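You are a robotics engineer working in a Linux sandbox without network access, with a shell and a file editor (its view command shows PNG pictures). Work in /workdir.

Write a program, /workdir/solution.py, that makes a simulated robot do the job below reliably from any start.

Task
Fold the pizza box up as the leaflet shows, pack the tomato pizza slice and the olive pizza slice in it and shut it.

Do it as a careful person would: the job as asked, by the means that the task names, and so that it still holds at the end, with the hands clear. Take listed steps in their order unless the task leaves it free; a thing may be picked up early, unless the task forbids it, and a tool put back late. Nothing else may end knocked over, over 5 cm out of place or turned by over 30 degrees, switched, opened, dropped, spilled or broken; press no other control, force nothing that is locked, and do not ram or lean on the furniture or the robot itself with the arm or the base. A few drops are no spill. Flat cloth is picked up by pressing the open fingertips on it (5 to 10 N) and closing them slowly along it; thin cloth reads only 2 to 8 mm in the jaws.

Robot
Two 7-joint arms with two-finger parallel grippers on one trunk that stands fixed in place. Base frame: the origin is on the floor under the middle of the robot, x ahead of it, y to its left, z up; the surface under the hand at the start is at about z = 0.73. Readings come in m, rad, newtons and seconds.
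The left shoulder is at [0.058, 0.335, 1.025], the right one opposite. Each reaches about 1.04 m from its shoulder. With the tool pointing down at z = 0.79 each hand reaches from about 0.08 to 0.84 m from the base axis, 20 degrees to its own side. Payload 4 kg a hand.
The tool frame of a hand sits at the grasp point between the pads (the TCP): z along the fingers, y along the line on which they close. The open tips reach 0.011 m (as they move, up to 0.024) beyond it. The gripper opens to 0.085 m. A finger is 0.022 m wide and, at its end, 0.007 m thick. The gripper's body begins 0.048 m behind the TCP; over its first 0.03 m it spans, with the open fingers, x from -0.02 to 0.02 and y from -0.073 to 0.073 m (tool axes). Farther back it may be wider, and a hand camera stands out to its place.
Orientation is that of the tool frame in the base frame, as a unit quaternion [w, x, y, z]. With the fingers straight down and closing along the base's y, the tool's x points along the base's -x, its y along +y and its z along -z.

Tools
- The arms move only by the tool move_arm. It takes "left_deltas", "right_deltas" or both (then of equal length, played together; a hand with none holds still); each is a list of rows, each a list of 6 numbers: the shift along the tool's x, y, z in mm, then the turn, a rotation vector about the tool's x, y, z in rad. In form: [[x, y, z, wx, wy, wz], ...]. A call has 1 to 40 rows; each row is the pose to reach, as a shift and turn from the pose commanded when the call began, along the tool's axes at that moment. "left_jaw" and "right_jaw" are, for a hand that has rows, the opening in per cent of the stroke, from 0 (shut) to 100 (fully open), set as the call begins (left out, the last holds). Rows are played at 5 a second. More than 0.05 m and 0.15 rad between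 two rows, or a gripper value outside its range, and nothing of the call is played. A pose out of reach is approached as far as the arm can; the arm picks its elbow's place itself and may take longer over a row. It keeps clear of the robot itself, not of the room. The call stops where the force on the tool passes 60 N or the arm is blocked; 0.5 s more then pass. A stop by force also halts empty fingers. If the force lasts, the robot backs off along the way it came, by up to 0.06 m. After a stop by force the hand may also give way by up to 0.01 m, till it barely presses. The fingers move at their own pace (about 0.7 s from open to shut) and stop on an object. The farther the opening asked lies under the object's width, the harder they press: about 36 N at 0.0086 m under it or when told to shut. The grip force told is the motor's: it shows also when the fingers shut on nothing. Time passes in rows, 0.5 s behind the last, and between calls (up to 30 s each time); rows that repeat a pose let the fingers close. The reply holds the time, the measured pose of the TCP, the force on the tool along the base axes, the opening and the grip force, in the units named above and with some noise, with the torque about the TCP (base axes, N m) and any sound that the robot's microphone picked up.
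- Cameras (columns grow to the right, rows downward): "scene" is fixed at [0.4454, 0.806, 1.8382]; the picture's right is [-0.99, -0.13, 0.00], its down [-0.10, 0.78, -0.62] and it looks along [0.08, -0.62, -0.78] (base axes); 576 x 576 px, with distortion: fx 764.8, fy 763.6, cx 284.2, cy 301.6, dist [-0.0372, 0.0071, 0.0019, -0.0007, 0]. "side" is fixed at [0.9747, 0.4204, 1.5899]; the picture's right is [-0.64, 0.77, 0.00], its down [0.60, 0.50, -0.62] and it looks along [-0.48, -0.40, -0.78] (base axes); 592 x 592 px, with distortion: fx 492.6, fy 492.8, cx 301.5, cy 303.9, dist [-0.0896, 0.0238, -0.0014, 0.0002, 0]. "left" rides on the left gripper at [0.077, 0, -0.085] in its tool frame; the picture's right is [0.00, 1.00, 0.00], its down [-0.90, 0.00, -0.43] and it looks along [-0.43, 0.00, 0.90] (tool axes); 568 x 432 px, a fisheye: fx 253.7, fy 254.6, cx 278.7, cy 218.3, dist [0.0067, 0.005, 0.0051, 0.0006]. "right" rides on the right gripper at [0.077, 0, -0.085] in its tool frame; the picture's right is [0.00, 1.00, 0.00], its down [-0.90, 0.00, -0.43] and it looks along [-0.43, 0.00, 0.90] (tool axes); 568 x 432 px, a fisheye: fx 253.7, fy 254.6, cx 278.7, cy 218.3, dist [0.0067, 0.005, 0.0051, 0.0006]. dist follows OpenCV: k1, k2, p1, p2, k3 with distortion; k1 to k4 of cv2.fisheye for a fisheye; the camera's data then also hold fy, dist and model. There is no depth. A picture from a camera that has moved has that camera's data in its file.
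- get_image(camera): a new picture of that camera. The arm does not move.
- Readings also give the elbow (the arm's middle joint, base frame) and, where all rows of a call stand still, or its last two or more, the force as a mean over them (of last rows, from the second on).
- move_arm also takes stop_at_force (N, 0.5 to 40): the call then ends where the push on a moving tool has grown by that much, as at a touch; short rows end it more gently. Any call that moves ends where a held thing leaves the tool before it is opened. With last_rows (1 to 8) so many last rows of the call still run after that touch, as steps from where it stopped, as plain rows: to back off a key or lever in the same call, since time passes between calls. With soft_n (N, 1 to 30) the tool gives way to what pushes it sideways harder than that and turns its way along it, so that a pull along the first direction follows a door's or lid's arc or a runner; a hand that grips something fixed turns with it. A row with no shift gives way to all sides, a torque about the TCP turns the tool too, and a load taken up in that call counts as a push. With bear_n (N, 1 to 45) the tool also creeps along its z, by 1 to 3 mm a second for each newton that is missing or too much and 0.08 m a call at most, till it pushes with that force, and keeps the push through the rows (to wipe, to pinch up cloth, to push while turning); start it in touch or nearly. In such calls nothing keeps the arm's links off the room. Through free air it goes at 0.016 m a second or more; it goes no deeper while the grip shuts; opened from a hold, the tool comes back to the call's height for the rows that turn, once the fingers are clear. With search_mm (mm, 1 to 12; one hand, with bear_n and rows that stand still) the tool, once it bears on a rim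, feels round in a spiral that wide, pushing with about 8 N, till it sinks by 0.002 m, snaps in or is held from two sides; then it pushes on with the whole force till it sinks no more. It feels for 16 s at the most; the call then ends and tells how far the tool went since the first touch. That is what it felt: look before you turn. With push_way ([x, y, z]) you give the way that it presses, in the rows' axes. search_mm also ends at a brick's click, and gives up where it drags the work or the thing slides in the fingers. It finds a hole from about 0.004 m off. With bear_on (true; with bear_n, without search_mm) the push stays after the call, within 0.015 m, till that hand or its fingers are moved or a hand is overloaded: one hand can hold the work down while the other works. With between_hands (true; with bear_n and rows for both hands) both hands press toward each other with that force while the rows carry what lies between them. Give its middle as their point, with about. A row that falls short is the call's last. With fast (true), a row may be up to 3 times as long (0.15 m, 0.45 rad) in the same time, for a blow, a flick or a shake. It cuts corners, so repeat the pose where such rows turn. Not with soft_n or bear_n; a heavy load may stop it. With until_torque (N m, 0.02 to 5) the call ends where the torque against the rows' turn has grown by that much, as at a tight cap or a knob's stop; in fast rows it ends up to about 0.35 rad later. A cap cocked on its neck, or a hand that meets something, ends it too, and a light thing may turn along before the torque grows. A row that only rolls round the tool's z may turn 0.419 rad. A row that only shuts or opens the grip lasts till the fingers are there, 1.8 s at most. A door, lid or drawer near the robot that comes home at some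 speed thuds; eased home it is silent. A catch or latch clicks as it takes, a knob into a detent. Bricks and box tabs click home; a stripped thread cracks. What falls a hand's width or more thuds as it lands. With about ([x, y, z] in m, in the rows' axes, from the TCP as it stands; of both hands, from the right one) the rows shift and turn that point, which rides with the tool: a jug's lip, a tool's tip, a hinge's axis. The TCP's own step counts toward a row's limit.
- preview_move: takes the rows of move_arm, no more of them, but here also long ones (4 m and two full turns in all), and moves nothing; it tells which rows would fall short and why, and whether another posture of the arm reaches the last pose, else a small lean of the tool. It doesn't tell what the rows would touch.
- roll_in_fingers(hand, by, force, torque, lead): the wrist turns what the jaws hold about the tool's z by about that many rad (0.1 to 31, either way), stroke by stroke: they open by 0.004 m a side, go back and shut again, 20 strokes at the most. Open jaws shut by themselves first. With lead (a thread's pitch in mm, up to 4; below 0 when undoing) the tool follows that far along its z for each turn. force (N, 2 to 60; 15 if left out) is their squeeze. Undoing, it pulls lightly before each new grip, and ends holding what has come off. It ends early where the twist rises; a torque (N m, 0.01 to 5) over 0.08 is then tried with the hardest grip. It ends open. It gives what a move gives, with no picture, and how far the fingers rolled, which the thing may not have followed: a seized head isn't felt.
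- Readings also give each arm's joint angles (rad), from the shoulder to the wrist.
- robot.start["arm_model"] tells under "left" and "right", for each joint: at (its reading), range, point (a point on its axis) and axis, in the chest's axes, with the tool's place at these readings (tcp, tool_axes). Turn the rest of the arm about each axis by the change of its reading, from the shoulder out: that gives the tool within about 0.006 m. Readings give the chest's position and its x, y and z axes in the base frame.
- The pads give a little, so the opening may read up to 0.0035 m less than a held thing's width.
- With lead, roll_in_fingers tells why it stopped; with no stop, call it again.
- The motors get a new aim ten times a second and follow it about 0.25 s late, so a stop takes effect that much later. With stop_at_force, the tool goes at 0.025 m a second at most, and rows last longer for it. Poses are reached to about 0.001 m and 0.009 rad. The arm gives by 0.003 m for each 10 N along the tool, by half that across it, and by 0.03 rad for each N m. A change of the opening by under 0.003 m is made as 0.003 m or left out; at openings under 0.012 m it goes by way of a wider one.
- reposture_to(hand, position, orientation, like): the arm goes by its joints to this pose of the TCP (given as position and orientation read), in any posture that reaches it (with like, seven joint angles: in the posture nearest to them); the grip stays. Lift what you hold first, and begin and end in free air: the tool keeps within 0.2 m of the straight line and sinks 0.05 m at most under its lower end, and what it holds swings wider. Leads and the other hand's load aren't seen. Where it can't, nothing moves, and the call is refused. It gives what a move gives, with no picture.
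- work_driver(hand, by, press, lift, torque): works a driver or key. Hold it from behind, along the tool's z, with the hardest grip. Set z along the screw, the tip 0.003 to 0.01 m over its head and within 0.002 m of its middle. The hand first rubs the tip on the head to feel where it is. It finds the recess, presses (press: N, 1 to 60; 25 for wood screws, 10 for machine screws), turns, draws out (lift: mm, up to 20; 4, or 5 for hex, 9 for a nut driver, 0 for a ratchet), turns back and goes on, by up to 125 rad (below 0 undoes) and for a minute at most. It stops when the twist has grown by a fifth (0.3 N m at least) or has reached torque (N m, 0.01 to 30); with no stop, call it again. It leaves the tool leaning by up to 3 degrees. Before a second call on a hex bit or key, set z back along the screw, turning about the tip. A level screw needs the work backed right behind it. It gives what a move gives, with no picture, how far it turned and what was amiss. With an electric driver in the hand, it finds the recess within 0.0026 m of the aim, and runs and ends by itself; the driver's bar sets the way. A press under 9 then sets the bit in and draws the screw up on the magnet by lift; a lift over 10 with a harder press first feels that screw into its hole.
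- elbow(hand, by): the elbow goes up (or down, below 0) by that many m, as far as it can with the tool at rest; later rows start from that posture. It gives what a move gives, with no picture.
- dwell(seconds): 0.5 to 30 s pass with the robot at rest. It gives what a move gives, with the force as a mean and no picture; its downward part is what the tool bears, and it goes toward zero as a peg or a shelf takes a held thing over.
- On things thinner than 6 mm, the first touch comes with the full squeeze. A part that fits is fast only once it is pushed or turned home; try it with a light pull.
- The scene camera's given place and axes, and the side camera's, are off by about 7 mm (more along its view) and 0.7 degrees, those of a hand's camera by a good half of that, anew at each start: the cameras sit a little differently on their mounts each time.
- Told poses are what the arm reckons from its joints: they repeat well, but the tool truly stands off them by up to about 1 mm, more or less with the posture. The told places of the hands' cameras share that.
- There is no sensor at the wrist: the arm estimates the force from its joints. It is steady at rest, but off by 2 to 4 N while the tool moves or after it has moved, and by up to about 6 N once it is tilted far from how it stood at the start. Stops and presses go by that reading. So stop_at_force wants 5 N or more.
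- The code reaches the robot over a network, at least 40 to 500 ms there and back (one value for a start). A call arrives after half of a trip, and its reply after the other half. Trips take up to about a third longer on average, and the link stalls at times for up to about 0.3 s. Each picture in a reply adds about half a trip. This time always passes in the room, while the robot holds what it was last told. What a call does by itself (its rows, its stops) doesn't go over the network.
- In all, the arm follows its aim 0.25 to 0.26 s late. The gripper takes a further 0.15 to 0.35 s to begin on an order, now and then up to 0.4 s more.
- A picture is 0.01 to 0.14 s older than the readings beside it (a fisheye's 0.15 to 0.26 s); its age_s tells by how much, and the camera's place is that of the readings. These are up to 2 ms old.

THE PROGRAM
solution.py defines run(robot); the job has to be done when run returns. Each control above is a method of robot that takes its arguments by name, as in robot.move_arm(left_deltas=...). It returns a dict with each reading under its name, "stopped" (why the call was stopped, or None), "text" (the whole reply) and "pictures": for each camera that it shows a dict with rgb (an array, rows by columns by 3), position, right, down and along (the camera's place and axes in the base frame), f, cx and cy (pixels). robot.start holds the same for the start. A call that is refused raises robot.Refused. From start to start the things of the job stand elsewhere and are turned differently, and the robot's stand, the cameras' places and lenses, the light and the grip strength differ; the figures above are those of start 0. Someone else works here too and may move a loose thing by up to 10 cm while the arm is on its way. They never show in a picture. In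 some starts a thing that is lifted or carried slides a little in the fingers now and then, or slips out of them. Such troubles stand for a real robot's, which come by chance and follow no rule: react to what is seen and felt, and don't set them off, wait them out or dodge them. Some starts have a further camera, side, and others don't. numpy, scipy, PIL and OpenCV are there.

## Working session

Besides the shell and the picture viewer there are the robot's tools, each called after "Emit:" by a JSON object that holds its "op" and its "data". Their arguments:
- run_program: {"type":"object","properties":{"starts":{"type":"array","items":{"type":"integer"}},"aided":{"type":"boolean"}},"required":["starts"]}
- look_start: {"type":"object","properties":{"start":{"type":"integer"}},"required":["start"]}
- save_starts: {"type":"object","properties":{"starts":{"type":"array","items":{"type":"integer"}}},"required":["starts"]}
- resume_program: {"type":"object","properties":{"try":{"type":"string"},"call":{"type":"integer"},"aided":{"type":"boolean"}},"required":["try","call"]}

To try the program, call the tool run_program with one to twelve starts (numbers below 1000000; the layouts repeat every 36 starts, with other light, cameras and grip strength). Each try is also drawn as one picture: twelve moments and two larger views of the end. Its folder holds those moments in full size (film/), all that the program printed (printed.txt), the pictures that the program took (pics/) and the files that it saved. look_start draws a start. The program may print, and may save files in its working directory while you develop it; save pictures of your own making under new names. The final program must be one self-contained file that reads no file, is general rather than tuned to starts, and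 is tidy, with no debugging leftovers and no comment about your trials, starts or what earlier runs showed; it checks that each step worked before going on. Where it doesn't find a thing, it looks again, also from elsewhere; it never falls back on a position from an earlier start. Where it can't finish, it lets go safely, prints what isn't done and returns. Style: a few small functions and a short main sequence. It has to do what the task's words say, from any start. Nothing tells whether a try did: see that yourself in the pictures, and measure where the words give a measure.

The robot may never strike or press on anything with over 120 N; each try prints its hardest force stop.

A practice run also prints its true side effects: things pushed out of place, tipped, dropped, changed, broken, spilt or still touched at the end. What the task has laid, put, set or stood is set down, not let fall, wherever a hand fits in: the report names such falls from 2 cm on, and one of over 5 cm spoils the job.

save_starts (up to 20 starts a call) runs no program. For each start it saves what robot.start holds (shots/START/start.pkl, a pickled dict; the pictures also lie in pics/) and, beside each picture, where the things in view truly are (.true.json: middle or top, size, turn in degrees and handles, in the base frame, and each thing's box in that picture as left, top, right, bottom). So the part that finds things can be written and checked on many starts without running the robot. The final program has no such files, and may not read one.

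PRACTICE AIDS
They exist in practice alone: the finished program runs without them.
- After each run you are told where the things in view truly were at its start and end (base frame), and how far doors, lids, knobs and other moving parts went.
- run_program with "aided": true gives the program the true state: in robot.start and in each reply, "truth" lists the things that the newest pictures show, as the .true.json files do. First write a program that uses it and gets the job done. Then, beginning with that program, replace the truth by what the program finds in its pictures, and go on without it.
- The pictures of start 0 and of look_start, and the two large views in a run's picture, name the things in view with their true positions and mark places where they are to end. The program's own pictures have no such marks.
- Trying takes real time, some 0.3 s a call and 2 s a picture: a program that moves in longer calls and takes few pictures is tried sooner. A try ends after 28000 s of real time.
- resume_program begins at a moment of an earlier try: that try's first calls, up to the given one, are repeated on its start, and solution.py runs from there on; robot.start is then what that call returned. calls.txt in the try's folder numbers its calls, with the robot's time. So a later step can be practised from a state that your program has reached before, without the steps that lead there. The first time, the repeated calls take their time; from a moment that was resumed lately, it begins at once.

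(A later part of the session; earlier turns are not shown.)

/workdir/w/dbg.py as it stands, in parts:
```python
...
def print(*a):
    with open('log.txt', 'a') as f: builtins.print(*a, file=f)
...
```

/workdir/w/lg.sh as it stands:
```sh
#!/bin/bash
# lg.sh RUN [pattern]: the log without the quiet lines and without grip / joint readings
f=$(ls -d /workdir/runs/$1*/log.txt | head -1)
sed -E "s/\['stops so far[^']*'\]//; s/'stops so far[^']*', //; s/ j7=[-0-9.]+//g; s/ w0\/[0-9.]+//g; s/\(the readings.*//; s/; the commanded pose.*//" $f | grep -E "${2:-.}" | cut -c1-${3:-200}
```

Emit:
{"op": "run_program", "data": {"starts": [55,64,39,63], "aided": true}}

```text
start 55: the program ran to its end; ended at 373 s after 163 calls; force stops 1, the hardest at 60 N; side effects: pizza box front is still touched; pizza box inner is still touched; picture: runs/049_start55/film.png
truly, at the start (base frame, m): pizza box middle [0.417, -0.125, 0.731], turned 165.0 degrees; tomato pizza slice middle [0.478, 0.149, 0.751], turned -53.0 degrees; pizza box inside top [0.417, -0.126, 0.732], turned 165.0 degrees; olive pizza slice middle [0.412, 0.095, 0.752], turned -48.0 degrees; bottle pump middle [0.501, 0.47, 0.796], turned 0.0 degrees; serving board middle [0.445, 0.122, 0.737], turned -141.0 degrees; pizza box back wall middle [0.386, -0.242, 0.731], turned to 0.0 degrees (shut 90.0, open 0.0); pizza box left side middle [0.53, -0.156, 0.731], turned to -0.0 degrees (shut 90.0, open 0.0); pizza box left back ear middle [0.498, -0.271, 0.731], turned to 0.0 degrees (shut 90.0, open 0.0); palm brush middle [0.58, 0.475, 0.774], turned 90.0 degrees; pizza box leaflet middle [0.692, -0.134, 0.863], turned -86.0 degrees; pizza box right side middle [0.304, -0.094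, 0.731], turned to 0.0 degrees (shut 90.0, open 0.0); pizza box right back ear middle [0.273, -0.21, 0.731], turned to 0.0 degrees (shut 90.0, open 0.0); pizza box inner wall middle [0.463, 0.046, 0.731], turned to 0.0 degrees (shut 90.0, open 0.0); pizza box front wall middle [0.449, -0.009, 0.731], turned to -0.1 degrees (shut 90.0, open 0.0); pizza box wall top middle [0.456, 0.019, 0.731], turned to 0.0 degrees (shut 90.0, open 0.0)
truly, at the end (base frame, m): pizza box middle [0.336, -0.231, 1.032], turned 180.0 degrees; tomato pizza slice middle [0.478, 0.149, 0.75], turned -53.0 degrees; pizza box inside top [0.336, -0.232, 1.033], turned 180.0 degrees; olive pizza slice middle [0.412, 0.095, 0.75], turned -48.0 degrees; pizza box left front ear middle [0.387, -0.139, 1.078], turned to 89.9 degrees (shut 90.0, open 0.0); pizza box inner wall middle [0.328, -0.141, 1.06], turned to 124.2 degrees (shut 90.0, open 0.0); pizza box front wall middle [0.329, -0.137, 1.057], turned to 90.4 degrees (shut 90.0, open 0.0); pizza box left lid wing middle [0.445, -0.472, 1.047], turned to 1.0 degrees (shut 90.0, open 0.0); pizza box wall top middle [0.32, -0.139, 1.083], turned to 55.3 degrees (shut 90.0, open 0.0); pizza box lid middle [0.342, -0.467, 1.012], turned to -2.8 degrees (shut 90.0, open 0.0); pizza box left side middle [0.415, -0.231, 1.087], turned to 88.6 degrees (shut 90.0, open 0.0); pizza box left back ear middle [0.393, -0.34, 1.08], turned to 54.4 degrees (shut 90.0, open 0.0); pizza box back wall middle [0.337, -0.351, 1.029], turned to -6.9 degrees (shut 90.0, open 0.0); pizza box right front ear middle [0.27, -0.138, 1.037], turned to 89.9 degrees (shut 90.0, open 0.0); pizza box lid flap middle [0.347, -0.578, 0.994], turned to 0.0 degrees (shut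 90.0, open 0.0); pizza box right back ear middle [0.267, -0.326, 1.036], turned to 84.0 degrees (shut 90.0, open 0.0)
truly, parts that move: pizza box back wall turns from 90 (shut) to 0 (open) degrees: 0 at the start, -6.9 to 0.2 on the way, -6.9 at the end; pizza box left side turns from 90 (shut) to 0 (open) degrees: -0 at the start, -0 to 148.8 on the way, 88.6 at the end; pizza box left back ear turns from 90 (shut) to 0 (open) degrees: 0 at the start, -27.4 to 155.1 on the way, 54.4 at the end; pizza box right side turns from 90 (shut) to 0 (open) degrees: 0 at the start, 0 to 149.9 on the way, 88.6 at the end; pizza box right back ear turns from 90 (shut) to 0 (open) degrees: 0 at the start, -27.7 to 153.2 on the way, 84 at the end; pizza box inner wall turns from 90 (shut) to 0 (open) degrees: 0 at the start, 0 to 128.1 on the way, 124.2 at the end; pizza box front wall turns from 90 (shut) to 0 (open) degrees: -0.1 at the start, -0.1 to 90.5 on the way, 90.4 at the end; pizza box wall top turns from 90 (shut) to 0 (open) degrees: 0 at the start, 0 to 61.2 on the way, 55.3 at the end

start 64: the program ran to its end; ended at 198 s after 98 calls; force stops 0; side effects: none; picture: runs/049_start64/film.png
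truly, at the start (base frame, m): pizza box middle [0.401, -0.299, 0.731], turned -173.0 degrees; tomato pizza slice middle [0.401, 0.097, 0.75], turned 55.0 degrees; pizza box inside top [0.401, -0.3, 0.732], turned -173.0 degrees; olive pizza slice middle [0.473, 0.05, 0.75], turned 60.0 degrees; pizza box left back ear middle [0.532, -0.403, 0.731], turned to 0.0 degrees (shut 90.0, open 0.0); pizza box back wall middle [0.416, -0.418, 0.731], turned to -0.0 degrees (shut 90.0, open 0.0); pizza box left side middle [0.517, -0.284, 0.731], turned to 0.0 degrees (shut 90.0, open 0.0); pizza box leaflet middle [0.724, -0.328, 0.863], turned -103.0 degrees; serving board middle [0.437, 0.073, 0.736], turned -33.0 degrees; pizza box left lid wing middle [0.539, -0.524, 0.731], turned to 0.0 degrees (shut 90.0, open 0.0); pizza box lid middle [0.431, -0.534, 0.731], turned to 0.0 degrees (shut 90.0, open 0.0); pizza box inner wall middle [0.378, -0.123, 0.731], turned to -0.0 degrees (shut 90.0, open 0.0); pizza box right back ear middle [0.3, -0.433, 0.731], turned to 0.0 degrees (shut 90.0, open 0.0); pizza box wall top middle [0.382, -0.151, 0.731], turned to -0.0 degrees (shut 90.0, open 0.0); pizza box right side middle [0.285, -0.314, 0.731], turned to 0.0 degrees (shut 90.0, open 0.0); pizza box left front ear middle [0.501, -0.163, 0.731], turned to -0.0 degrees (shut 90.0, open 0.0)
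truly, at the end (base frame, m): pizza box middle [0.422, -0.302, 0.732], turned 176.0 degrees; tomato pizza slice middle [0.401, 0.097, 0.75], turned 55.0 degrees; pizza box inside top [0.422, -0.304, 0.733], turned 176.0 degrees; olive pizza slice middle [0.473, 0.05, 0.75], turned 60.0 degrees; pizza box right front ear middle [0.333, -0.175, 0.756], turned to -12.6 degrees (shut 90.0, open 0.0); pizza box right side middle [0.331, -0.296, 0.758], turned to 89.3 degrees (shut 90.0, open 0.0); pizza box right back ear middle [0.328, -0.416, 0.759], turned to 10.7 degrees (shut 90.0, open 0.0); pizza box lid middle [0.406, -0.54, 0.731], turned to 1.8 degrees (shut 90.0, open 0.0); pizza box front wall middle [0.43, -0.182, 0.731], turned to 0.7 degrees (shut 90.0, open 0.0); pizza box wall top middle [0.432, -0.154, 0.731], turned to 0.5 degrees (shut 90.0, open 0.0); pizza box back wall middle [0.414, -0.423, 0.732], turned to -2.3 degrees (shut 90.0, open 0.0); pizza box left back ear middle [0.479, -0.402, 0.759], turned to 82.5 degrees (shut 90.0, open 0.0); pizza box right lid wing middle [0.298, -0.536, 0.731], turned to 1.1 degrees (shut 90.0, open 0.0); pizza box inner wall middle [0.434, -0.126, 0.732], turned to -0.0 degrees (shut 90.0, open 0.0); pizza box left front ear middle [0.526, -0.188, 0.756], turned to -9.9 degrees (shut 90.0, open 0.0); pizza box left side middle [0.513, -0.308, 0.758], turned to 89.4 degrees (shut 90.0, open 0.0)
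truly, parts that move: pizza box left back ear turns from 90 (shut) to 0 (open) degrees: 0 at the start, -27.7 to 151.6 on the way, 82.5 at the end; pizza box back wall turns from 90 (shut) to 0 (open) degrees: -0 at the start, -2.4 to 0.1 on the way, -2.3 at the end; pizza box left side turns from 90 (shut) to 0 (open) degrees: 0 at the start, 0 to 150 on the way, 89.4 at the end; pizza box left lid wing turns from 90 (shut) to 0 (open) degrees: 0 at the start, 0 to 0.8 on the way, 0.8 at the end; pizza box lid turns from 90 (shut) to 0 (open) degrees: 0 at the start, -0.1 to 2 on the way, 1.8 at the end; pizza box inner wall turns from 90 (shut) to 0 (open) degrees: -0 at the start, -0 to -0 on the way, -0 at the end; pizza box right back ear turns from 90 (shut) to 0 (open) degrees: 0 at the start, -27.7 to 10.7 on the way, 10.7 at the end; pizza box wall top turns from 90 (shut) to 0 (open) degrees: -0 at the start, -0 to 0.7 on the way, 0.5 at the end

start 39: the program ran to its end; ended at 759 s after 371 calls; force stops 0; side effects: none; picture: runs/049_start39/film.png
truly, at the start (base frame, m): pizza box middle [0.426, 0.0, 0.731], turned -153.0 degrees; tomato pizza slice middle [0.434, 0.372, 0.75], turned 14.0 degrees; pizza box inside top [0.427, -0.001, 0.732], turned -153.0 degrees; olive pizza slice middle [0.458, 0.289, 0.75], turned 19.0 degrees; bottle pump middle [0.551, 0.62, 0.796], turned 0.0 degrees; serving board middle [0.446, 0.33, 0.736], turned -74.0 degrees; pizza box right side middle [0.322, -0.054, 0.731], turned to 0.0 degrees (shut 90.0, open 0.0); pizza box front wall middle [0.371, 0.107, 0.731], turned to -0.0 degrees (shut 90.0, open 0.0); pizza box right front ear middle [0.267, 0.054, 0.731], turned to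 -0.0 degrees (shut 90.0, open 0.0); pizza box wall top middle [0.358, 0.132, 0.731], turned to -0.0 degrees (shut 90.0, open 0.0); pizza box back wall middle [0.482, -0.107, 0.731], turned to -0.0 degrees (shut 90.0, open 0.0); pizza box right back ear middle [0.378, -0.161, 0.731], turned to 0.0 degrees (shut 90.0, open 0.0); pizza box left side middle [0.53, 0.054, 0.731], turned to 0.0 degrees (shut 90.0, open 0.0); pizza box inner wall middle [0.345, 0.157, 0.731], turned to -0.0 degrees (shut 90.0, open 0.0); pizza box left front ear middle [0.474, 0.161, 0.731], turned to -0.0 degrees (shut 90.0, open 0.0); palm brush middle [0.63, 0.625, 0.774], turned 90.0 degrees
truly, at the end (base frame, m): pizza box middle [0.342, 0.079, 0.731], turned 179.0 degrees; tomato pizza slice middle [0.342, 0.028, 0.74], turned 0.0 degrees; pizza box inside top [0.342, 0.078, 0.732], turned 179.0 degrees; olive pizza slice middle [0.345, 0.103, 0.74], turned -1.0 degrees; pizza box wall top middle [0.343, 0.172, 0.783], turned to 95.0 degrees (shut 90.0, open 0.0); pizza box front wall middle [0.343, 0.174, 0.757], turned to 89.5 degrees (shut 90.0, open 0.0); pizza box inner wall middle [0.343, 0.169, 0.757], turned to 84.1 degrees (shut 90.0, open 0.0); pizza box right front ear middle [0.281, 0.172, 0.757], turned to 89.6 degrees (shut 90.0, open 0.0); pizza box right lid wing middle [0.253, -0.16, 0.758], turned to 93.4 degrees (shut 90.0, open 0.0); pizza box left front ear middle [0.405, 0.171, 0.757], turned to 89.6 degrees (shut 90.0, open 0.0); pizza box right back ear middle [0.278, -0.016, 0.757], turned to 82.9 degrees (shut 90.0, open 0.0); pizza box left lid wing middle [0.426, -0.162, 0.758], turned to 93.7 degrees (shut 90.0, open 0.0); pizza box right side middle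 [0.251, 0.08, 0.757], turned to 89.9 degrees (shut 90.0, open 0.0); pizza box lid middle [0.34, -0.158, 0.737], turned to 3.7 degrees (shut 90.0, open 0.0); pizza box left back ear middle [0.405, -0.018, 0.757], turned to 81.1 degrees (shut 90.0, open 0.0); pizza box back wall middle [0.341, -0.042, 0.731], turned to 0.0 degrees (shut 90.0, open 0.0)
truly, parts that move: pizza box right side turns from 90 (shut) to 0 (open) degrees: 0 at the start, 0 to 149.8 on the way, 89.9 at the end; pizza box front wall turns from 90 (shut) to 0 (open) degrees: -0 at the start, -0.1 to 91 on the way, 89.5 at the end; pizza box right front ear turns from 90 (shut) to 0 (open) degrees: -0 at the start, -27.7 to 149.4 on the way, 89.6 at the end; pizza box wall top turns from 90 (shut) to 0 (open) degrees: -0 at the start, -0 to 97.3 on the way, 95 at the end; pizza box back wall turns from 90 (shut) to 0 (open) degrees: -0 at the start, -3.9 to 90.5 on the way, 0 at the end; pizza box right back ear turns from 90 (shut) to 0 (open) degrees: 0 at the start, -27.7 to 151.4 on the way, 82.9 at the end; pizza box left side turns from 90 (shut) to 0 (open) degrees: 0 at the start, 0 to 150.5 on the way, 89.9 at the end; pizza box inner wall turns from 90 (shut) to 0 (open) degrees: -0 at the start, -0 to 107.3 on the way, 84.1 at the end

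start 63: the program ran to its end; ended at 777 s after 363 calls; force stops 0; side effects: none; picture: runs/049_start63/film.png
truly, at the start (base frame, m): pizza box middle [0.493, -0.16, 0.731], turned 39.0 degrees; tomato pizza slice middle [0.411, 0.23, 0.75], turned 179.0 degrees; pizza box inside top [0.493, -0.159, 0.732], turned 39.0 degrees; olive pizza slice middle [0.41, 0.316, 0.75], turned -176.0 degrees; pizza box front wall middle [0.569, -0.255, 0.731], turned to -0.0 degrees (shut 90.0, open 0.0); pizza box left side middle [0.402, -0.234, 0.731], turned to 0.0 degrees (shut 90.0, open 0.0); pizza box left front ear middle [0.478, -0.328, 0.731], turned to -0.0 degrees (shut 90.0, open 0.0); pizza box wall top middle [0.586, -0.277, 0.731], turned to -0.0 degrees (shut 90.0, open 0.0); pizza box inner wall middle [0.604, -0.299, 0.731], turned to -0.0 degrees (shut 90.0, open 0.0); pizza box right side middle [0.585, -0.087, 0.731], turned to -0.0 degrees (shut 90.0, open 0.0); pizza box right front ear middle [0.66, -0.182, 0.731], turned to -0.0 degrees (shut 90.0, open 0.0); pizza box back wall middle [0.418, -0.066, 0.731], turned to -0.0 degrees (shut 90.0, open 0.0); pizza box left back ear middle [0.327, -0.14, 0.731], turned to 0.0 degrees (shut 90.0, open 0.0); serving board middle [0.411, 0.273, 0.736], turned 91.0 degrees; pizza box right back ear middle [0.51, 0.006, 0.731], turned to 0.0 degrees (shut 90.0, open 0.0); pizza box right lid wing middle [0.427, 0.096, 0.731], turned to 0.0 degrees (shut 90.0, open 0.0)
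truly, at the end (base frame, m): pizza box middle [0.396, -0.014, 0.731], turned 180.0 degrees; tomato pizza slice middle [0.398, -0.068, 0.74], turned 180.0 degrees; pizza box inside top [0.396, -0.015, 0.732], turned 180.0 degrees; olive pizza slice middle [0.394, 0.009, 0.74], turned 180.0 degrees; pizza box wall top middle [0.396, 0.079, 0.783], turned to 84.4 degrees (shut 90.0, open 0.0); pizza box lid middle [0.396, -0.02, 0.786], turned to 90.4 degrees (shut 90.0, open 0.0); pizza box lid flap middle [0.396, 0.072, 0.767], turned to 89.1 degrees (shut 90.0, open 0.0); pizza box inner wall middle [0.396, 0.076, 0.758], turned to 94.7 degrees (shut 90.0, open 0.0); pizza box front wall middle [0.396, 0.081, 0.757], turned to 89.5 degrees (shut 90.0, open 0.0); pizza box right front ear middle [0.334, 0.079, 0.757], turned to 89.6 degrees (shut 90.0, open 0.0); pizza box right lid wing middle [0.309, -0.015, 0.765], turned to 92.4 degrees (shut 90.0, open 0.0); pizza box left front ear middle [0.458, 0.078, 0.757], turned to 89.6 degrees (shut 90.0, open 0.0); pizza box back wall middle [0.395, -0.11, 0.757], turned to 87.6 degrees (shut 90.0, open 0.0); pizza box right back ear middle [0.332, -0.106, 0.757], turned to 89.5 degrees (shut 90.0, open 0.0); pizza box right side middle [0.304, -0.014, 0.757], turned to 89.3 degrees (shut 90.0, open 0.0); pizza box left lid wing middle [0.482, -0.016, 0.766], turned to 94.2 degrees (shut 90.0, open 0.0)
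truly, parts that move: pizza box front wall turns from 90 (shut) to 0 (open) degrees: -0 at the start, -0.1 to 91 on the way, 89.5 at the end; pizza box left side turns from 90 (shut) to 0 (open) degrees: 0 at the start, 0 to 149.5 on the way, 89.3 at the end; pizza box left front ear turns from 90 (shut) to 0 (open) degrees: -0 at the start, -27.7 to 149.5 on the way, 89.6 at the end; pizza box wall top turns from 90 (shut) to 0 (open) degrees: -0 at the start, -0 to 89.8 on the way, 84.4 at the end; pizza box inner wall turns from 90 (shut) to 0 (open) degrees: -0 at the start, -0 to 125.2 on the way, 94.7 at the end; pizza box right side turns from 90 (shut) to 0 (open) degrees: -0 at the start, -0 to 148.9 on the way, 89.3 at the end; pizza box right front ear turns from 90 (shut) to 0 (open) degrees: -0 at the start, -27.8 to 153.8 on the way, 89.6 at the end; pizza box back wall turns from 90 (shut) to 0 (open) degrees: -0 at the start, -1.4 to 90.5 on the way, 87.6 at the end
```

```bash
cd /workdir; echo 55; w/lg.sh 049_start55 | sed -n '/STEP the front wall/,$p'; echo 64;  w/lg.sh 049_start64 | sed -n '/STEP the near back ear/,$p' | head -16
```

```text
55
#STEP the front wall call 115 t257
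 116 t263 hold.travel l F[0, -1, 0] r F[-2, 1, 0]  
 118 t265 raise_front.hold r F[-2, 1, 1]  
 119 t267 hold.bear r F[-3, -1, 28]  
 120 t269 seat.go l F[-2, -1, 2]  
 121 t271 seat.go l F[-2, 11, 5]  
 122 t274 rise.go l F[0, 9, 2] wtop=11 iwall=11 
 123 t276 seat.go l F[-2, 1, 3] wtop=0 iwall=0 
 124 t278 seat.go l F[0, 11, 4]  
 125 t282 rise.go l F[0, 2, 1] fwall=25 wtop=27 iwall=18 
 126 t287 raise_front.go l F[-2, -3, 10] fwall=90 wtop=38 iwall=79 nfear=92 ffear=92 
 127 t296 raise_front.wait l F[-1, -3, 5] iwall=91 nfear=89 ffear=89 
 128 t300 raise_front.go l F[-2, -3, 2] fwall=50 wtop=19 iwall=52 nfear=84 ffear=84 
 129 t301 look.lift l F[-1, -2, 1] r F[-2, 0, -1]  
 130 t305 look.travel l F[-2, 1, -2] r F[0, 2, 0]  
-132 see lr [ 422.  -238.5  163.4] err [ 2.  -0.8 -0. ] 479 fwall 45/50 iwall 33/52 
#STEP the inner wall call 132 t305
 133 t314 hold.travel l F[1, 0, 1] r F[-2, -1, 1]  
 135 t316 lock_front.hold r F[0, 1, 1]  
 136 t318 hold.bear r F[-5, -2, 30]  
 137 t321 lock_front l F[1, 2, 2] w32/0.0  
 138 t325 lock_front l F[0, 3, 1] w32/0.6 fwall=84 nfear=89 ffear=89 
 139 t327 lock_front l F[-1, 1, -1] w32/0.2 fwall=86 wtop=22 iwall=59 
 140 t330 lock_front l F[1, -1, 0] w32/0.1 wtop=26 iwall=68 
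 141 t332 lock_front l F[-2, -1, 1] w32/0.0 fwall=89 wtop=33 iwall=82 
 142 t333 lock_front l F[0, -1, 4] w32/0.4 iwall=97 
 143 t335 lock_front l F[0, -1, 6] w32/1.5 iwall=107 
 144 t336 lock_front l F[-1, 0, 6] w32/0.9 wtop=39 iwall=111 
 145 t338 lock_front l F[2, -3, 1] w18/1.9 wtop=46 iwall=118 nside=88 fside=88 
!146 t339 lock_front l F[0, -1, 0] w6/24.1 wtop=51 iwall=128 ['stopped in row 3 (left hand): the held thing left the tool
 147 t342 lock_front l F[-3, 0, 0] w6/34.9  
 148 t343 lock_front.lift r F[-2, 0, 0] wtop=54 box[422, -239, 733, 164, 0] 
 149 t346 lock_front r F[-2, 1, 1] iwall=125 
 150 t348 lock_front.bear r F[-6, 0, 32]  
 151 t350 lock_front.grip l F[0, -1, 0] w8/0.5 wtop=61 iwall=117 
 152 t353 lock_front.wait l F[0, -1, 0] w8/0.6  
 153 t356 lock_front.grip l F[-1, -1, 0] w24/0.4 iwall=106 
 154 t357 lock_front r F[-1, 2, -1] wtop=49 iwall=111 box[429, -240, 731, 170, 0] 
the inner wall: the tabs have not clicked
 155 t360 let_go.grip l F[0, -1, 1] w45/0.2 wtop=42 iwall=95 box[429, -232, 731, 171, 0] 
 156 t361 look.lift l F[1, -2, 0] w45/1.4 r F[-1, 0, 1] fwall=86 wtop=39 iwall=92 bwall=-4 box[422, -217, 816, 165, 9] 
 157 t367 look.travel l F[1, 0, -1] w6/34.6 r F[-2, 1, 0] fwall=90 wtop=55 iwall=124 lid=-3 fbear=54 box[336, -231, 903, 180, 19] 
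*159 see lr [ 422.  -238.5  163.4] err [ 87.   -7.2 -16.2] 93 fwall 45/90 wtop 33/55 iwall 33/124 
 160 t370 look.lift l F[0, 1, 0] w6/35.1 r F[-1, 1, 0] box[336, -231, 943, 180, 19] 
 161 t372 look.travel l F[1, -2, 1] w6/34.9 r F[-1, 0, 0] box[337, -231, 1033, 180, 19] 
*163 see lr [ 422.  -238.5  163.4] err [ 86.8  -7.5 -16.2] 82 fwall 45/90 wtop 33/55 iwall 33/124 
Not done: the box is not seen
#END call 163 t372 {'fwall': 90, 'wtop': 55, 'iwall': 124, 'bwall': -7, 'lid': -3, 'flap': 0, 'nside': 89, 'nwing': 1, 'nbear': 84, 'nfear': 90, 'fside': 89, 'fwing': 1, 'fbear': 54, 'ffear': 90}
64
#STEP the near back ear call 65 t140
 66 t143 hold.travel l F[3, 0, 1] r F[0, 2, 1]  
 68 t145 fold_ear.hold r F[2, 1, 1]  
 69 t146 hold.bear r F[-5, 3, 30]  
 70 t148 fold_ear.sweep l F[2, 1, 0]  
 71 t154 fold_ear.sweep l F[2, 2, 0] nbear=2 box[408, -306, 731, 179, 0] 
 72 t156 fold_ear.sweep l F[2, 0, 1]  
 73 t157 look.lift l F[1, 1, 1] r F[0, 1, -2] ffear=-10 
 74 t159 look.travel l F[1, -1, 0] r F[1, 1, -2]  
-76 see lr [ 408.1 -307.1  179.1] err [-0.1 -0.7 -0. ] 374 nbear 2/2 
 77 t162 hold.travel l F[2, 1, 0] r F[2, 0, 2]  
 79 t164 fold_ear.hold r F[0, 2, 0]  
 80 t165 hold.bear r F[-5, 2, 30]  
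 81 t167 fold_ear.sweep l F[1, 0, 1]  
 82 t173 fold_ear.sweep l F[1, 0, -1] nbear=7 box[414, -305, 731, 178, 0] 
 83 t175 fold_ear.sweep l F[1, -1, 0]  
```

```bash
cd /workdir; echo 39; w/lg.sh 049_start39 | sed -n '/STEP the front wall/,/STEP the back wall/p;/STEP shutting/,$p' | grep -E '^[^ ]|=|\[[0-9]{3}|lock'; echo 63;  w/lg.sh 049_start63 | sed -n '/STEP the front wall/,/STEP the back wall/p;/STEP shutting/,$p' | grep -E '^[^ ]|=|\[[0-9]{3}|lock'
```

```text
39
#STEP the front wall call 147 t290
 154 t303 rise.go l F[2, 12, 4] wtop=11 iwall=12 
 155 t304 seat.go l F[-1, -1, 0] wtop=0 iwall=0 
 157 t309 rise.go l F[0, 0, 1] fwall=25 wtop=26 iwall=17 
 158 t314 raise_front.go l F[-5, 2, 23] fwall=91 wtop=42 iwall=58 nfear=98 ffear=98 
 159 t323 raise_front.wait l F[0, 0, 2] fwall=88 wtop=68 iwall=67 nside=88 nfear=89 fside=88 ffear=89 
 160 t327 raise_front.go l F[0, 1, 1] fwall=48 wtop=38 iwall=38 nfear=86 ffear=86 
-164 see lr [395.6 -59.9 174.5] err [ 0.9 -1.9 -0.3] 455 fwall 46/48 
#STEP the inner wall call 164 t332
*166 confirm [ 2.6  7.  -0.3] 137
 167 t342 lock_front.hold r F[0, 0, 0]  
 169 t346 lock_front l F[0, 0, 2] w32/0.1  
 170 t349 lock_front l F[1, 2, 0] w32/0.2 fwall=84 nfear=89 ffear=89 
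 171 t351 lock_front l F[2, 2, 0] w32/0.7 fwall=88 
 172 t352 lock_front l F[-1, 0, -1] w32/0.6 wtop=48 iwall=46 
 173 t354 lock_front l F[1, 0, 2] w32/0.1 wtop=59 iwall=56 nfear=92 ffear=92 
 174 t356 lock_front l F[-1, 0, 4] w32/0.7 fwall=90 wtop=66 iwall=65 
 175 t357 lock_front l F[1, 0, 4] w32/1.1 wtop=75 iwall=68 
 176 t358 lock_front l F[2, 1, 4] w32/0.2 wtop=84 
 177 t360 lock_front l F[-2, 0, 0] w18/2.2 iwall=82 
 178 t362 lock_front l F[3, -1, 0] w6/28.2 wtop=73 iwall=107 
 179 t363 lock_front.lift r F[-1, 2, 0]  
 180 t366 lock_front r F[-1, 1, 0]  
 181 t368 lock_front.bear r F[-7, -5, 36]  
!182 t370 lock_front.grip l F[3, 2, 1] w9/1.7 wtop=97 iwall=83 bwall=-3 box[395, -59, 736, 174, 3] ['heard: click, click']
 183 t373 lock_front.wait l F[3, 1, 1] w9/1.6  
 184 t375 lock_front.grip l F[0, -1, 0] w24/0.0  
 185 t376 lock_front r F[-1, 2, 0] bwall=-0 box[393, -65, 731, 174, 0] 
*189 see lr [395.4 -67.1 173.8] err [ 2.5 -2.2 -0.7] 492 fwall 90/90 
#STEP the back wall call 189 t383
#STEP shutting the lid call 337 t675
 340 t683 stand_lid.pinch l F[0, 1, 1] w2/35.9 flap=111 tomato[339, -61, 740, 359, 0] olive[342, 14, 740, 359, 0] 
 341 t689 shut.stand_lid l F[1, -1, -1] w2/35.4 bwall=28 lid=40 flap=48 fbear=84 box[339, 53, 745, 179, 8] tomato[339, 3, 761, 359, 8] olive[342, 77, 750, 359, 8] 
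 342 t692 shut.stand_lid r F[-1, 0, 2] bwall=42 lid=26 nbear=86 box[339, 51, 741, 179, 6] tomato[339, 1, 756, 359, 6] 
 343 t694 stand_lid.grip l F[1, -2, -1] w50/0.1 flap=75 box[339, 52, 731, 179, 0] tomato[339, 0, 740, 359, 0] olive[342, 75, 740, 359, 0] 
 346 t702 shut l F[-2, 5, 12] wtop=96 iwall=84 lid=29 box[340, 40, 731, 179, 0] tomato[340, -12, 740, 359, 0] olive[343, 64, 740, 359, 0] 
 347 t708 shut r F[0, -1, 0] bwall=90 lid=54 
 348 t710 shut l F[2, 0, 0] lid=44 nbear=90 fbear=90 box[341, 60, 731, 179, 0] tomato[341, 9, 740, 359, 0] olive[344, 84, 740, 359, 0] 
 350 t714 shut l F[2, 3, 2] r F[-1, -7, 14] lid=57 flap=80 box[341, 68, 731, 180, 0] tomato[342, 17, 740, 0, 0] olive[344, 92, 740, 359, 0] 
 351 t716 shut l F[0, 0, 1] lid=63 flap=43 
!352 t718 shut r F[0, 0, 5] lid=72 flap=-8 box[342, 79, 731, 179, 0] tomato[342, 28, 740, 0, 0] olive[345, 103, 740, 359, 0] ["stopped in row 6 (right hand): the force on the tool changed by as much a
 353 t719 shut.lift r F[0, 0, -2] bwall=84 lid=54 flap=16 
 354 t721 look.lift l F[-1, 0, -1] r F[-2, 0, 0] bwall=66 lid=47 flap=19 
 355 t725 look.travel l F[0, -1, 1] r F[-1, 1, -1] lid=33 
*357 see lr [347.2  79.8 179.6] err [5.2 0.7 0.2] 391 bwall 53/66 lid 12/33 flap 94/19 
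 358 t731 stand_lid.travel l F[0, -1, 1] r F[0, 2, 1] bwall=8 lid=18 nbear=83 fbear=81 
 359 t733 shut.stand_lid l F[2, 0, 0] w36/0.1 bwall=0 lid=2 
shutting the lid: the flap is not in the jaws
*364 see lr [346.7  78.5 178.7] err [ 4.7 -0.6 -0.7] 689 bwall -1/0 lid 3/4 flap 94/19 
shutting the lid: the flap is not in the jaws
*371 see lr [346.4  78.5 178.9] err [ 4.4 -0.5 -0.5] 652 bwall 0/0 lid 0/4 flap 94/19 
Not done: shutting the lid did not work
#END call 371 t758 {'fwall': 90, 'wtop': 95, 'iwall': 84, 'bwall': 0, 'lid': 4, 'flap': 19, 'nside': 90, 'nwing': 93, 'nbear': 83, 'nfear': 90, 'fside': 90, 'fwing': 94, 'fbear': 81, 'ffear': 90}
63
#STEP the front wall call 133 t267
 140 t282 rise.go l F[2, 12, 1] wtop=10 iwall=11 
 141 t283 seat.go l F[0, -2, -2] wtop=0 iwall=0 
 143 t288 rise.go l F[1, 1, -1] fwall=24 wtop=26 iwall=22 
 144 t294 raise_front.go l F[-3, 1, 21] fwall=91 wtop=29 iwall=75 nfear=95 ffear=95 
 145 t302 raise_front.wait l F[0, -4, 2] fwall=88 wtop=45 iwall=89 nfear=89 ffear=89 
 146 t307 raise_front.go l F[1, -3, -1] fwall=49 wtop=23 iwall=52 nfear=85 ffear=85 
-150 see lr [457.5 -86.4 175.7] err [-0.7 -1.8 -0.1] 483 fwall 47/49 iwall 33/52 
#STEP the inner wall call 150 t312
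 153 t321 lock_front.hold r F[2, 0, 1]  
 155 t325 lock_front l F[1, -1, -1] w32/0.0  
 156 t329 lock_front l F[2, 0, -1] w32/0.7 fwall=85 nfear=89 ffear=89 
 157 t331 lock_front l F[1, -1, -2] w32/0.4 wtop=26 iwall=58 
 158 t333 lock_front l F[0, 1, 0] w32/0.8 fwall=89 wtop=30 iwall=67 
 159 t335 lock_front l F[0, 0, 1] w32/0.2 wtop=36 iwall=80 nfear=92 ffear=92 
 160 t336 lock_front l F[1, -1, 4] w32/0.9 iwall=94 
 161 t338 lock_front l F[2, -1, 4] w32/1.3 iwall=105 
 162 t339 lock_front l F[-1, 0, 8] w34/2.0 wtop=44 iwall=109 nside=87 fside=87 
 163 t341 lock_front l F[0, 0, 2] w16/3.5 wtop=51 iwall=117 nfear=90 ffear=90 
 164 t343 lock_front l F[2, -2, -2] w6/28.2 wtop=54 iwall=125 
 165 t345 lock_front.lift r F[1, -1, -1]  
 166 t347 lock_front r F[2, 0, 1]  
 167 t349 lock_front.bear r F[-3, 2, 30]  
 168 t352 lock_front.grip l F[-1, -3, -2] w8/0.0 wtop=64 iwall=115 
 169 t355 lock_front.wait l F[0, -3, -2] w8/0.4  
 170 t357 lock_front.grip l F[0, -3, -2] w24/0.8 iwall=104 
 171 t359 lock_front r F[2, 2, 0] wtop=53 iwall=111 box[476, -93, 731, 190, 0] 
the inner wall: the tabs have not clicked
 172 t361 let_go.grip l F[1, -2, -1] w45/0.3 wtop=45 iwall=97 box[475, -85, 731, 190, 0] 
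 173 t363 look.lift l F[1, -2, 0] w45/0.0 r F[2, 0, -1] fwall=52 wtop=36 iwall=74 nfear=87 ffear=87 box[455, -87, 731, 178, 0] 
-176 see lr [455.3 -89.3 178.1] err [ 0.1 -1.9 -0.4] 483 fwall 51/52 iwall 33/74 
 179 t378 lock_front.hold r F[2, 0, 0]  
 181 t381 lock_front l F[0, 0, 0] w32/0.0  
 182 t385 lock_front l F[2, 0, 0] w32/0.2 fwall=85 
 183 t387 lock_front l F[1, -2, 0] w32/1.0 ffear=89 
 184 t389 lock_front l F[-1, -1, -1] w32/0.7 fwall=88 
 185 t391 lock_front l F[0, -1, 1] w32/0.8 iwall=80 nfear=90 
 186 t392 lock_front l F[0, -2, 1] w32/0.7 wtop=43 iwall=89 
 187 t394 lock_front l F[0, 0, 3] w32/1.3 wtop=45 iwall=98 
 188 t395 lock_front l F[1, 1, 3] w33/2.0 iwall=101 
 189 t397 lock_front l F[2, -2, -1] w15/2.7 iwall=124 
 190 t399 lock_front l F[2, -2, -4] w6/28.1 wtop=55 
 191 t400 lock_front.lift r F[2, 0, -2] box[457, -90, 735, 178, 0] 
 192 t403 lock_front r F[2, 1, 1]  
 193 t405 lock_front.bear r F[-3, -1, 34] box[459, -89, 732, 179, 1] 
!194 t408 lock_front.grip l F[1, -2, 0] w8/0.1 wtop=90 iwall=90 ['heard: click, click']
 195 t410 lock_front.wait l F[2, -2, 0] w8/0.1  
 196 t412 lock_front.grip l F[1, -2, -1] w24/0.1  
 197 t414 lock_front r F[1, 1, -1] box[456, -98, 731, 179, 0] 
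-201 see lr [456.5 -98.5 179.2] err [ 0.5 -1.3 -0.2] 493 fwall 91/90 
#STEP the back wall call 201 t422
#STEP shutting the lid call 343 t722
 346 t730 stand_lid.pinch l F[0, -2, 0] w2/21.6 flap=111 
 347 t736 shut.stand_lid l F[2, -4, -1] w2/21.5 bwall=64 lid=23 flap=35 nbear=88 fbear=88 box[396, -10, 734, 180, 2] tomato[398, -64, 745, 180, 2] olive[395, 12, 743, 179, 2] 
 348 t740 shut.stand_lid r F[3, 0, -1] box[396, -2, 734, 179, 2] tomato[398, -56, 745, 180, 2] olive[395, 20, 743, 179, 2] 
 349 t742 stand_lid.grip l F[2, -3, -1] w50/0.0 flap=63 box[396, 6, 731, 180, 0] tomato[398, -49, 740, 180, 0] olive[395, 27, 740, 179, 0] 
 351 t748 shut.travel l F[1, -3, -1] bwall=62 
 352 t750 shut l F[2, 0, 0] bwall=69 box[396, -14, 731, 180, 0] tomato[398, -68, 740, 180, 0] olive[395, 9, 740, 180, 0] 
 353 t756 shut r F[1, -2, 0] bwall=90 lid=69 
 355 t761 shut l F[3, -2, 2] bwall=86 lid=75 flap=101 
 356 t763 shut l F[-1, -1, 0] r F[2, -3, 4] bwall=90 lid=80 flap=112 
 357 t764 shut l F[2, -5, -2] flap=96 
 358 t769 shut r F[2, -2, 2] lid=92 flap=89 
 360 t772 look.lift l F[2, -4, -2] r F[1, -1, 0] bwall=88 
-363 see lr [397.3 -16.  179.6] err [ 1.6 -1.9 -0.1] 752 bwall 90/88 lid 87/90 
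#END call 363 t776 {'fwall': 90, 'wtop': 84, 'iwall': 95, 'bwall': 88, 'lid': 90, 'flap': 89, 'nside': 89, 'nwing': 92, 'nbear': 90, 'nfear': 90, 'fside': 89, 'fwing': 94, 'fbear': 88, 'ffear': 90}
```

```bash
cd /workdir; python3 - <<'EOF'
import pickle
for run in ('049_start55','049_start39','049_start63','049_start64','044_start40'):
    print(run)
    for r in pickle.load(open(f'runs/{run}/sees.pkl','rb')):
        A=r['angles']
        if r['hinges'] and (A['near side'] or 0)>50 and not (A['flap'] or 0)>20: print('  ',r['n'],r['hinges'],[A[k] for k in ('near side','far side','near back ear','far back ear','near front ear','far front ear','front wall','wall top','inner wall','back wall')], r['truth'].round(1))
EOF
w/lg.sh 049_start55 'STEP|box\[' | sed -n 1,40p
```

```text
049_start55
   41 ['near side'] [89.2, 0.2, -12.6, 0.4, -12.7, 0.1, 0.0, 0.3, 0.1, 0.0] [ 359.  -247.   178.8]
   59 ['far side'] [89.1, 88.4, -12.6, -12.3, -12.6, -12.3, 0.0, 0.3, 0.1, -0.0] [ 357.2 -250.4  178.5]
   70 ['far back ear'] [89.1, 84.8, -12.6, 85.6, -12.6, -12.3, 0.0, 0.3, 0.1, 0.0] [ 357.8 -251.6  177.8]
   80 ['near back ear'] [89.4, 85.1, 25.2, 85.4, -12.4, -12.3, 0.7, 0.4, 0.2, -2.2] [ 405.5 -237.9  167.4]
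   91 ['near back ear'] [77.9, 85.1, 84.7, 85.3, -12.4, -9.7, 0.8, 0.4, 0.2, -1.2] [ 420.4 -237.1  163.8]
   102 ['near front ear'] [84.4, 85.1, 84.7, 85.3, 83.9, -9.7, 0.0, 0.4, 0.2, -0.0] [ 420.2 -237.   164.1]
   113 ['far front ear'] [84.4, 82.8, 84.6, 85.3, 83.9, 83.0, 0.0, 0.4, 0.2, -0.0] [ 420.  -237.2  163.9]
   130 ['front wall'] [85.7, 85.7, 84.6, 85.3, 84.2, 84.2, 49.7, 19.4, 52.1, -0.0] [ 420.1 -237.7  163.4]
   157 ['front wall'] [88.6, 88.6, 84.1, 54.3, 89.9, 89.9, 90.4, 55.3, 124.3, -6.9] [ 335.  -231.3  179.7]
   161 ['front wall'] [88.6, 88.6, 84.0, 54.4, 89.9, 89.9, 90.4, 55.3, 124.2, -6.9] [ 335.3 -231.1  179.6]
049_start39
   35 ['near side'] [89.0, 0.2, -12.6, 0.1, -12.7, 0.5, 0.1, 0.0, 0.0, 0.1] [406.2 -52.3 179.1]
   81 ['far side'] [71.7, 0.7, -9.6, 0.4, -9.5, 0.3, 0.3, 0.0, 0.0, -0.0] [400.  -54.7 176.4]
   101 ['far side'] [72.3, 89.4, -9.7, -13.4, -9.7, -13.4, 0.0, 0.0, 0.0, 0.0] [394.6 -57.  174.3]
   112 ['far back ear'] [72.3, 84.9, -9.7, 81.0, -9.7, -13.4, 0.0, 0.0, 0.0, 0.0] [394.9 -56.9 174.5]
   123 ['near back ear'] [84.2, 84.9, 82.9, 81.0, -9.7, -13.3, 0.3, 0.0, 0.0, -0.5] [394.9 -56.9 174.5]
   134 ['near front ear'] [84.3, 84.9, 82.9, 81.0, 81.9, -13.3, -0.0, 0.0, 0.0, 0.1] [394.6 -57.  174.3]
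   145 ['far front ear'] [84.2, 84.5, 82.9, 81.0, 81.9, 83.2, 0.0, 0.0, 0.0, 0.1] [394.4 -58.  174.3]
   162 ['front wall'] [87.6, 87.6, 82.8, 80.9, 85.7, 85.7, 48.4, 38.2, 37.8, 0.2] [394.7 -58.  174.9]
   187 ['front wall'] [89.9, 89.9, 82.7, 80.9, 89.6, 89.6, 89.5, 95.3, 83.9, -0.0] [392.9 -64.9 174.5]
   355 ['lid', 'back wall'] [89.9, 89.9, 87.2, 88.5, 89.6, 89.6, 89.5, 95.1, 84.1, 65.6] [342.   79.1 179.4]
   362 ['lid', 'back wall'] [89.9, 89.9, 82.9, 81.1, 89.6, 89.6, 89.5, 95.0, 84.1, 0.0] [342.   79.  179.4]
   369 ['lid', 'back wall'] [89.9, 89.9, 82.9, 81.1, 89.6, 89.6, 89.5, 95.0, 84.1, 0.0] [342.   79.  179.4]
049_start63
   69 ['near side'] [88.5, 0.2, -12.4, 0.2, -12.4, 0.2, 0.0, -0.0, 0.0, 0.0] [458.7 -83.3 176.7]
   87 ['far side'] [88.4, 88.7, -12.3, -12.5, -12.3, -12.5, 0.0, -0.0, -0.0, -0.0] [457.  -84.2 175.7]
   98 ['far back ear'] [88.4, 84.2, -12.3, 81.5, -12.3, -12.5, 0.0, -0.0, -0.0, 0.0] [457.2 -84.4 175.8]
   109 ['near back ear'] [83.0, 84.2, 83.0, 81.5, -12.3, -12.4, 0.1, -0.0, -0.0, -0.4] [457.4 -84.8 175.5]
   120 ['near front ear'] [83.8, 84.2, 83.0, 81.5, 84.7, -12.4, 0.0, 0.1, 0.0, 0.1] [457.6 -84.8 175.5]
   131 ['far front ear'] [83.8, 84.1, 82.9, 81.5, 84.7, 82.2, 0.0, 0.1, 0.0, 0.1] [458.  -84.6 175.8]
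   148 ['front wall'] [86.2, 86.2, 82.9, 81.4, 84.7, 84.6, 49.0, 23.0, 51.8, 0.2] [458.2 -84.6 175.8]
   174 ['front wall'] [88.7, 88.5, 82.2, 80.7, 87.0, 86.8, 51.6, 35.7, 73.7, 0.0] [455.2 -87.4 178.5]
   199 ['front wall'] [89.3, 89.3, 82.2, 80.7, 89.6, 89.6, 89.5, 89.1, 90.1, -0.0] [456.  -97.2 179.4]
049_start64
   34 ['near side'] [89.2, 0.1, -12.7, 0.1, -12.7, 0.0, 0.0, 0.6, -0.0, 0.0] [ 404.2 -303.9  180.8]
   52 ['far side'] [89.1, 89.1, -12.6, -12.5, -12.7, -12.5, 0.1, 0.6, -0.0, 0.0] [ 403. -307.  180.]
   63 ['far back ear'] [89.0, 84.6, -12.6, 82.8, -12.7, -12.5, 0.1, 0.6, -0.0, 0.0] [ 403.  -307.6  180.2]
   74 ['near back ear'] [89.3, 85.6, 2.1, 82.7, -12.7, -9.6, 0.6, 0.6, -0.0, -0.6] [ 408.2 -306.4  179.1]
   85 ['near back ear'] [89.3, 87.0, 6.8, 82.7, -12.6, -9.6, 0.7, 0.6, -0.0, -0.9] [ 414.  -305.2  178.1]
   96 ['near back ear'] [89.3, 89.4, 10.7, 82.5, -12.6, -9.9, 0.7, 0.5, -0.0, -2.3] [ 422.  -302.2  176.3]
044_start40
   33 ['near side'] [89.0, 0.1, -12.7, 0.1, -12.7, 0.0, 0.0, -0.0, -0.0, 0.0] [358.7 -97.1 179.2]
   51 ['far side'] [88.9, 89.1, -12.7, -12.7, -12.7, -12.8, 0.0, -0.0, -0.0, -0.0] [354.8 -98.6 177.8]
   62 ['far back ear'] [88.9, 84.7, -12.7, 83.0, -12.7, -12.8, 0.1, -0.0, -0.0, -0.0] [355.  -99.  177.8]
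   73 ['near back ear'] [84.0, 84.7, 81.6, 83.0, -12.7, -12.8, 0.4, 0.0, -0.0, -0.4] [355.  -99.  177.8]
   84 ['near front ear'] [86.1, 84.7, 81.6, 83.0, 83.2, -12.8, -0.0, 0.0, -0.0, 0.0] [354.8 -99.4 177.8]
   95 ['far front ear'] [86.1, 85.0, 81.6, 83.0, 83.1, 83.5, -0.0, 0.0, -0.0, 0.1] [354.8 -99.4 177.8]
   106 ['far front ear'] [86.1, 83.5, 81.5, 83.0, 83.1, 87.9, 0.1, 0.0, -0.0, 0.1] [354.6 -99.6 177.8]
   123 ['front wall'] [84.4, 83.4, 81.5, 82.9, 83.5, 87.9, 51.1, 18.2, 10.6, 0.2] [354.2 -99.8 178. ]
   141 ['front wall'] [89.3, 89.8, 81.5, 82.9, 87.5, 87.9, 52.2, 25.6, 36.9, -0.0] [ 353.8 -106.8  178. ]
   159 ['front wall'] [89.3, 89.9, 81.4, 82.8, 87.3, 87.9, 50.1, 29.5, 68.1, -0.1] [ 353.8 -106.4  177.8]
   176 ['front wall'] [89.3, 89.9, 81.4, 82.8, 87.3, 87.9, 50.6, 29.5, 72.1, -0.2] [ 353.8 -106.2  178. ]
 1 t1 survey.survey l F[1, -2, 0] r F[0, 0, 1] box[417, -125, 731, 165, 0] tomato[478, 149, 751, 307, 1] olive[412, 95, 752, 312, 1] board[445, 122, 737, 219, 1] leaflet[692, -134, 863, 274, 0] 
#STEP laying out the blank call 9 t25
 13 t37 lay_out.pull_from_under l F[0, -2, 4] r F[0, 10, 24] box[421, -224, 731, 163, 0] 
 14 t39 look.lift l F[1, 0, 0] r F[0, 1, 0] box[419, -228, 731, 163, 0] 
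 21 t52 lay_out.drag l F[5, 3, 11] r F[-6, 2, 18] box[359, -248, 731, 179, 0] 
#STEP the near side call 25 t56
#STEP the far side call 43 t97
 55 t125 fold.go r F[4, -1, 9] fside=146 fbear=-13 ffear=-13 box[357, -251, 731, 178, 0] 
#STEP the far back ear call 61 t146
#STEP the near back ear call 72 t170
!78 t185 fold_ear.sweep l F[-2, 0, 0] nside=93 nbear=38 box[402, -239, 732, 168, 1] ['stopped in row 16 (right hand): the force on the tool passed its limit at 60 N 
 79 t187 look.lift l F[-1, 1, 0] r F[-1, 0, -1] nside=89 nbear=25 box[405, -238, 732, 168, 0] 
 88 t206 fold_ear.sweep l F[0, -3, 1] nside=78 nbear=153 box[421, -236, 731, 164, 0] 
#STEP the near front ear call 93 t211
#STEP the far front ear call 104 t234
#STEP the front wall call 115 t257
#STEP the inner wall call 132 t305
 148 t343 lock_front.lift r F[-2, 0, 0] wtop=54 box[422, -239, 733, 164, 0] 
 154 t357 lock_front r F[-1, 2, -1] wtop=49 iwall=111 box[429, -240, 731, 170, 0] 
 155 t360 let_go.grip l F[0, -1, 1] w45/0.2 wtop=42 iwall=95 box[429, -232, 731, 171, 0] 
 156 t361 look.lift l F[1, -2, 0] w45/1.4 r F[-1, 0, 1] fwall=86 wtop=39 iwall=92 bwall=-4 box[422, -217, 816, 165, 9] 
 157 t367 look.travel l F[1, 0, -1] w6/34.6 r F[-2, 1, 0] fwall=90 wtop=55 iwall=124 lid=-3 fbear=54 box[336, -231, 903, 180, 19] 
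 160 t370 look.lift l F[0, 1, 0] w6/35.1 r F[-1, 1, 0] box[336, -231, 943, 180, 19] 
 161 t372 look.travel l F[1, -2, 1] w6/34.9 r F[-1, 0, 0] box[337, -231, 1033, 180, 19] 
```

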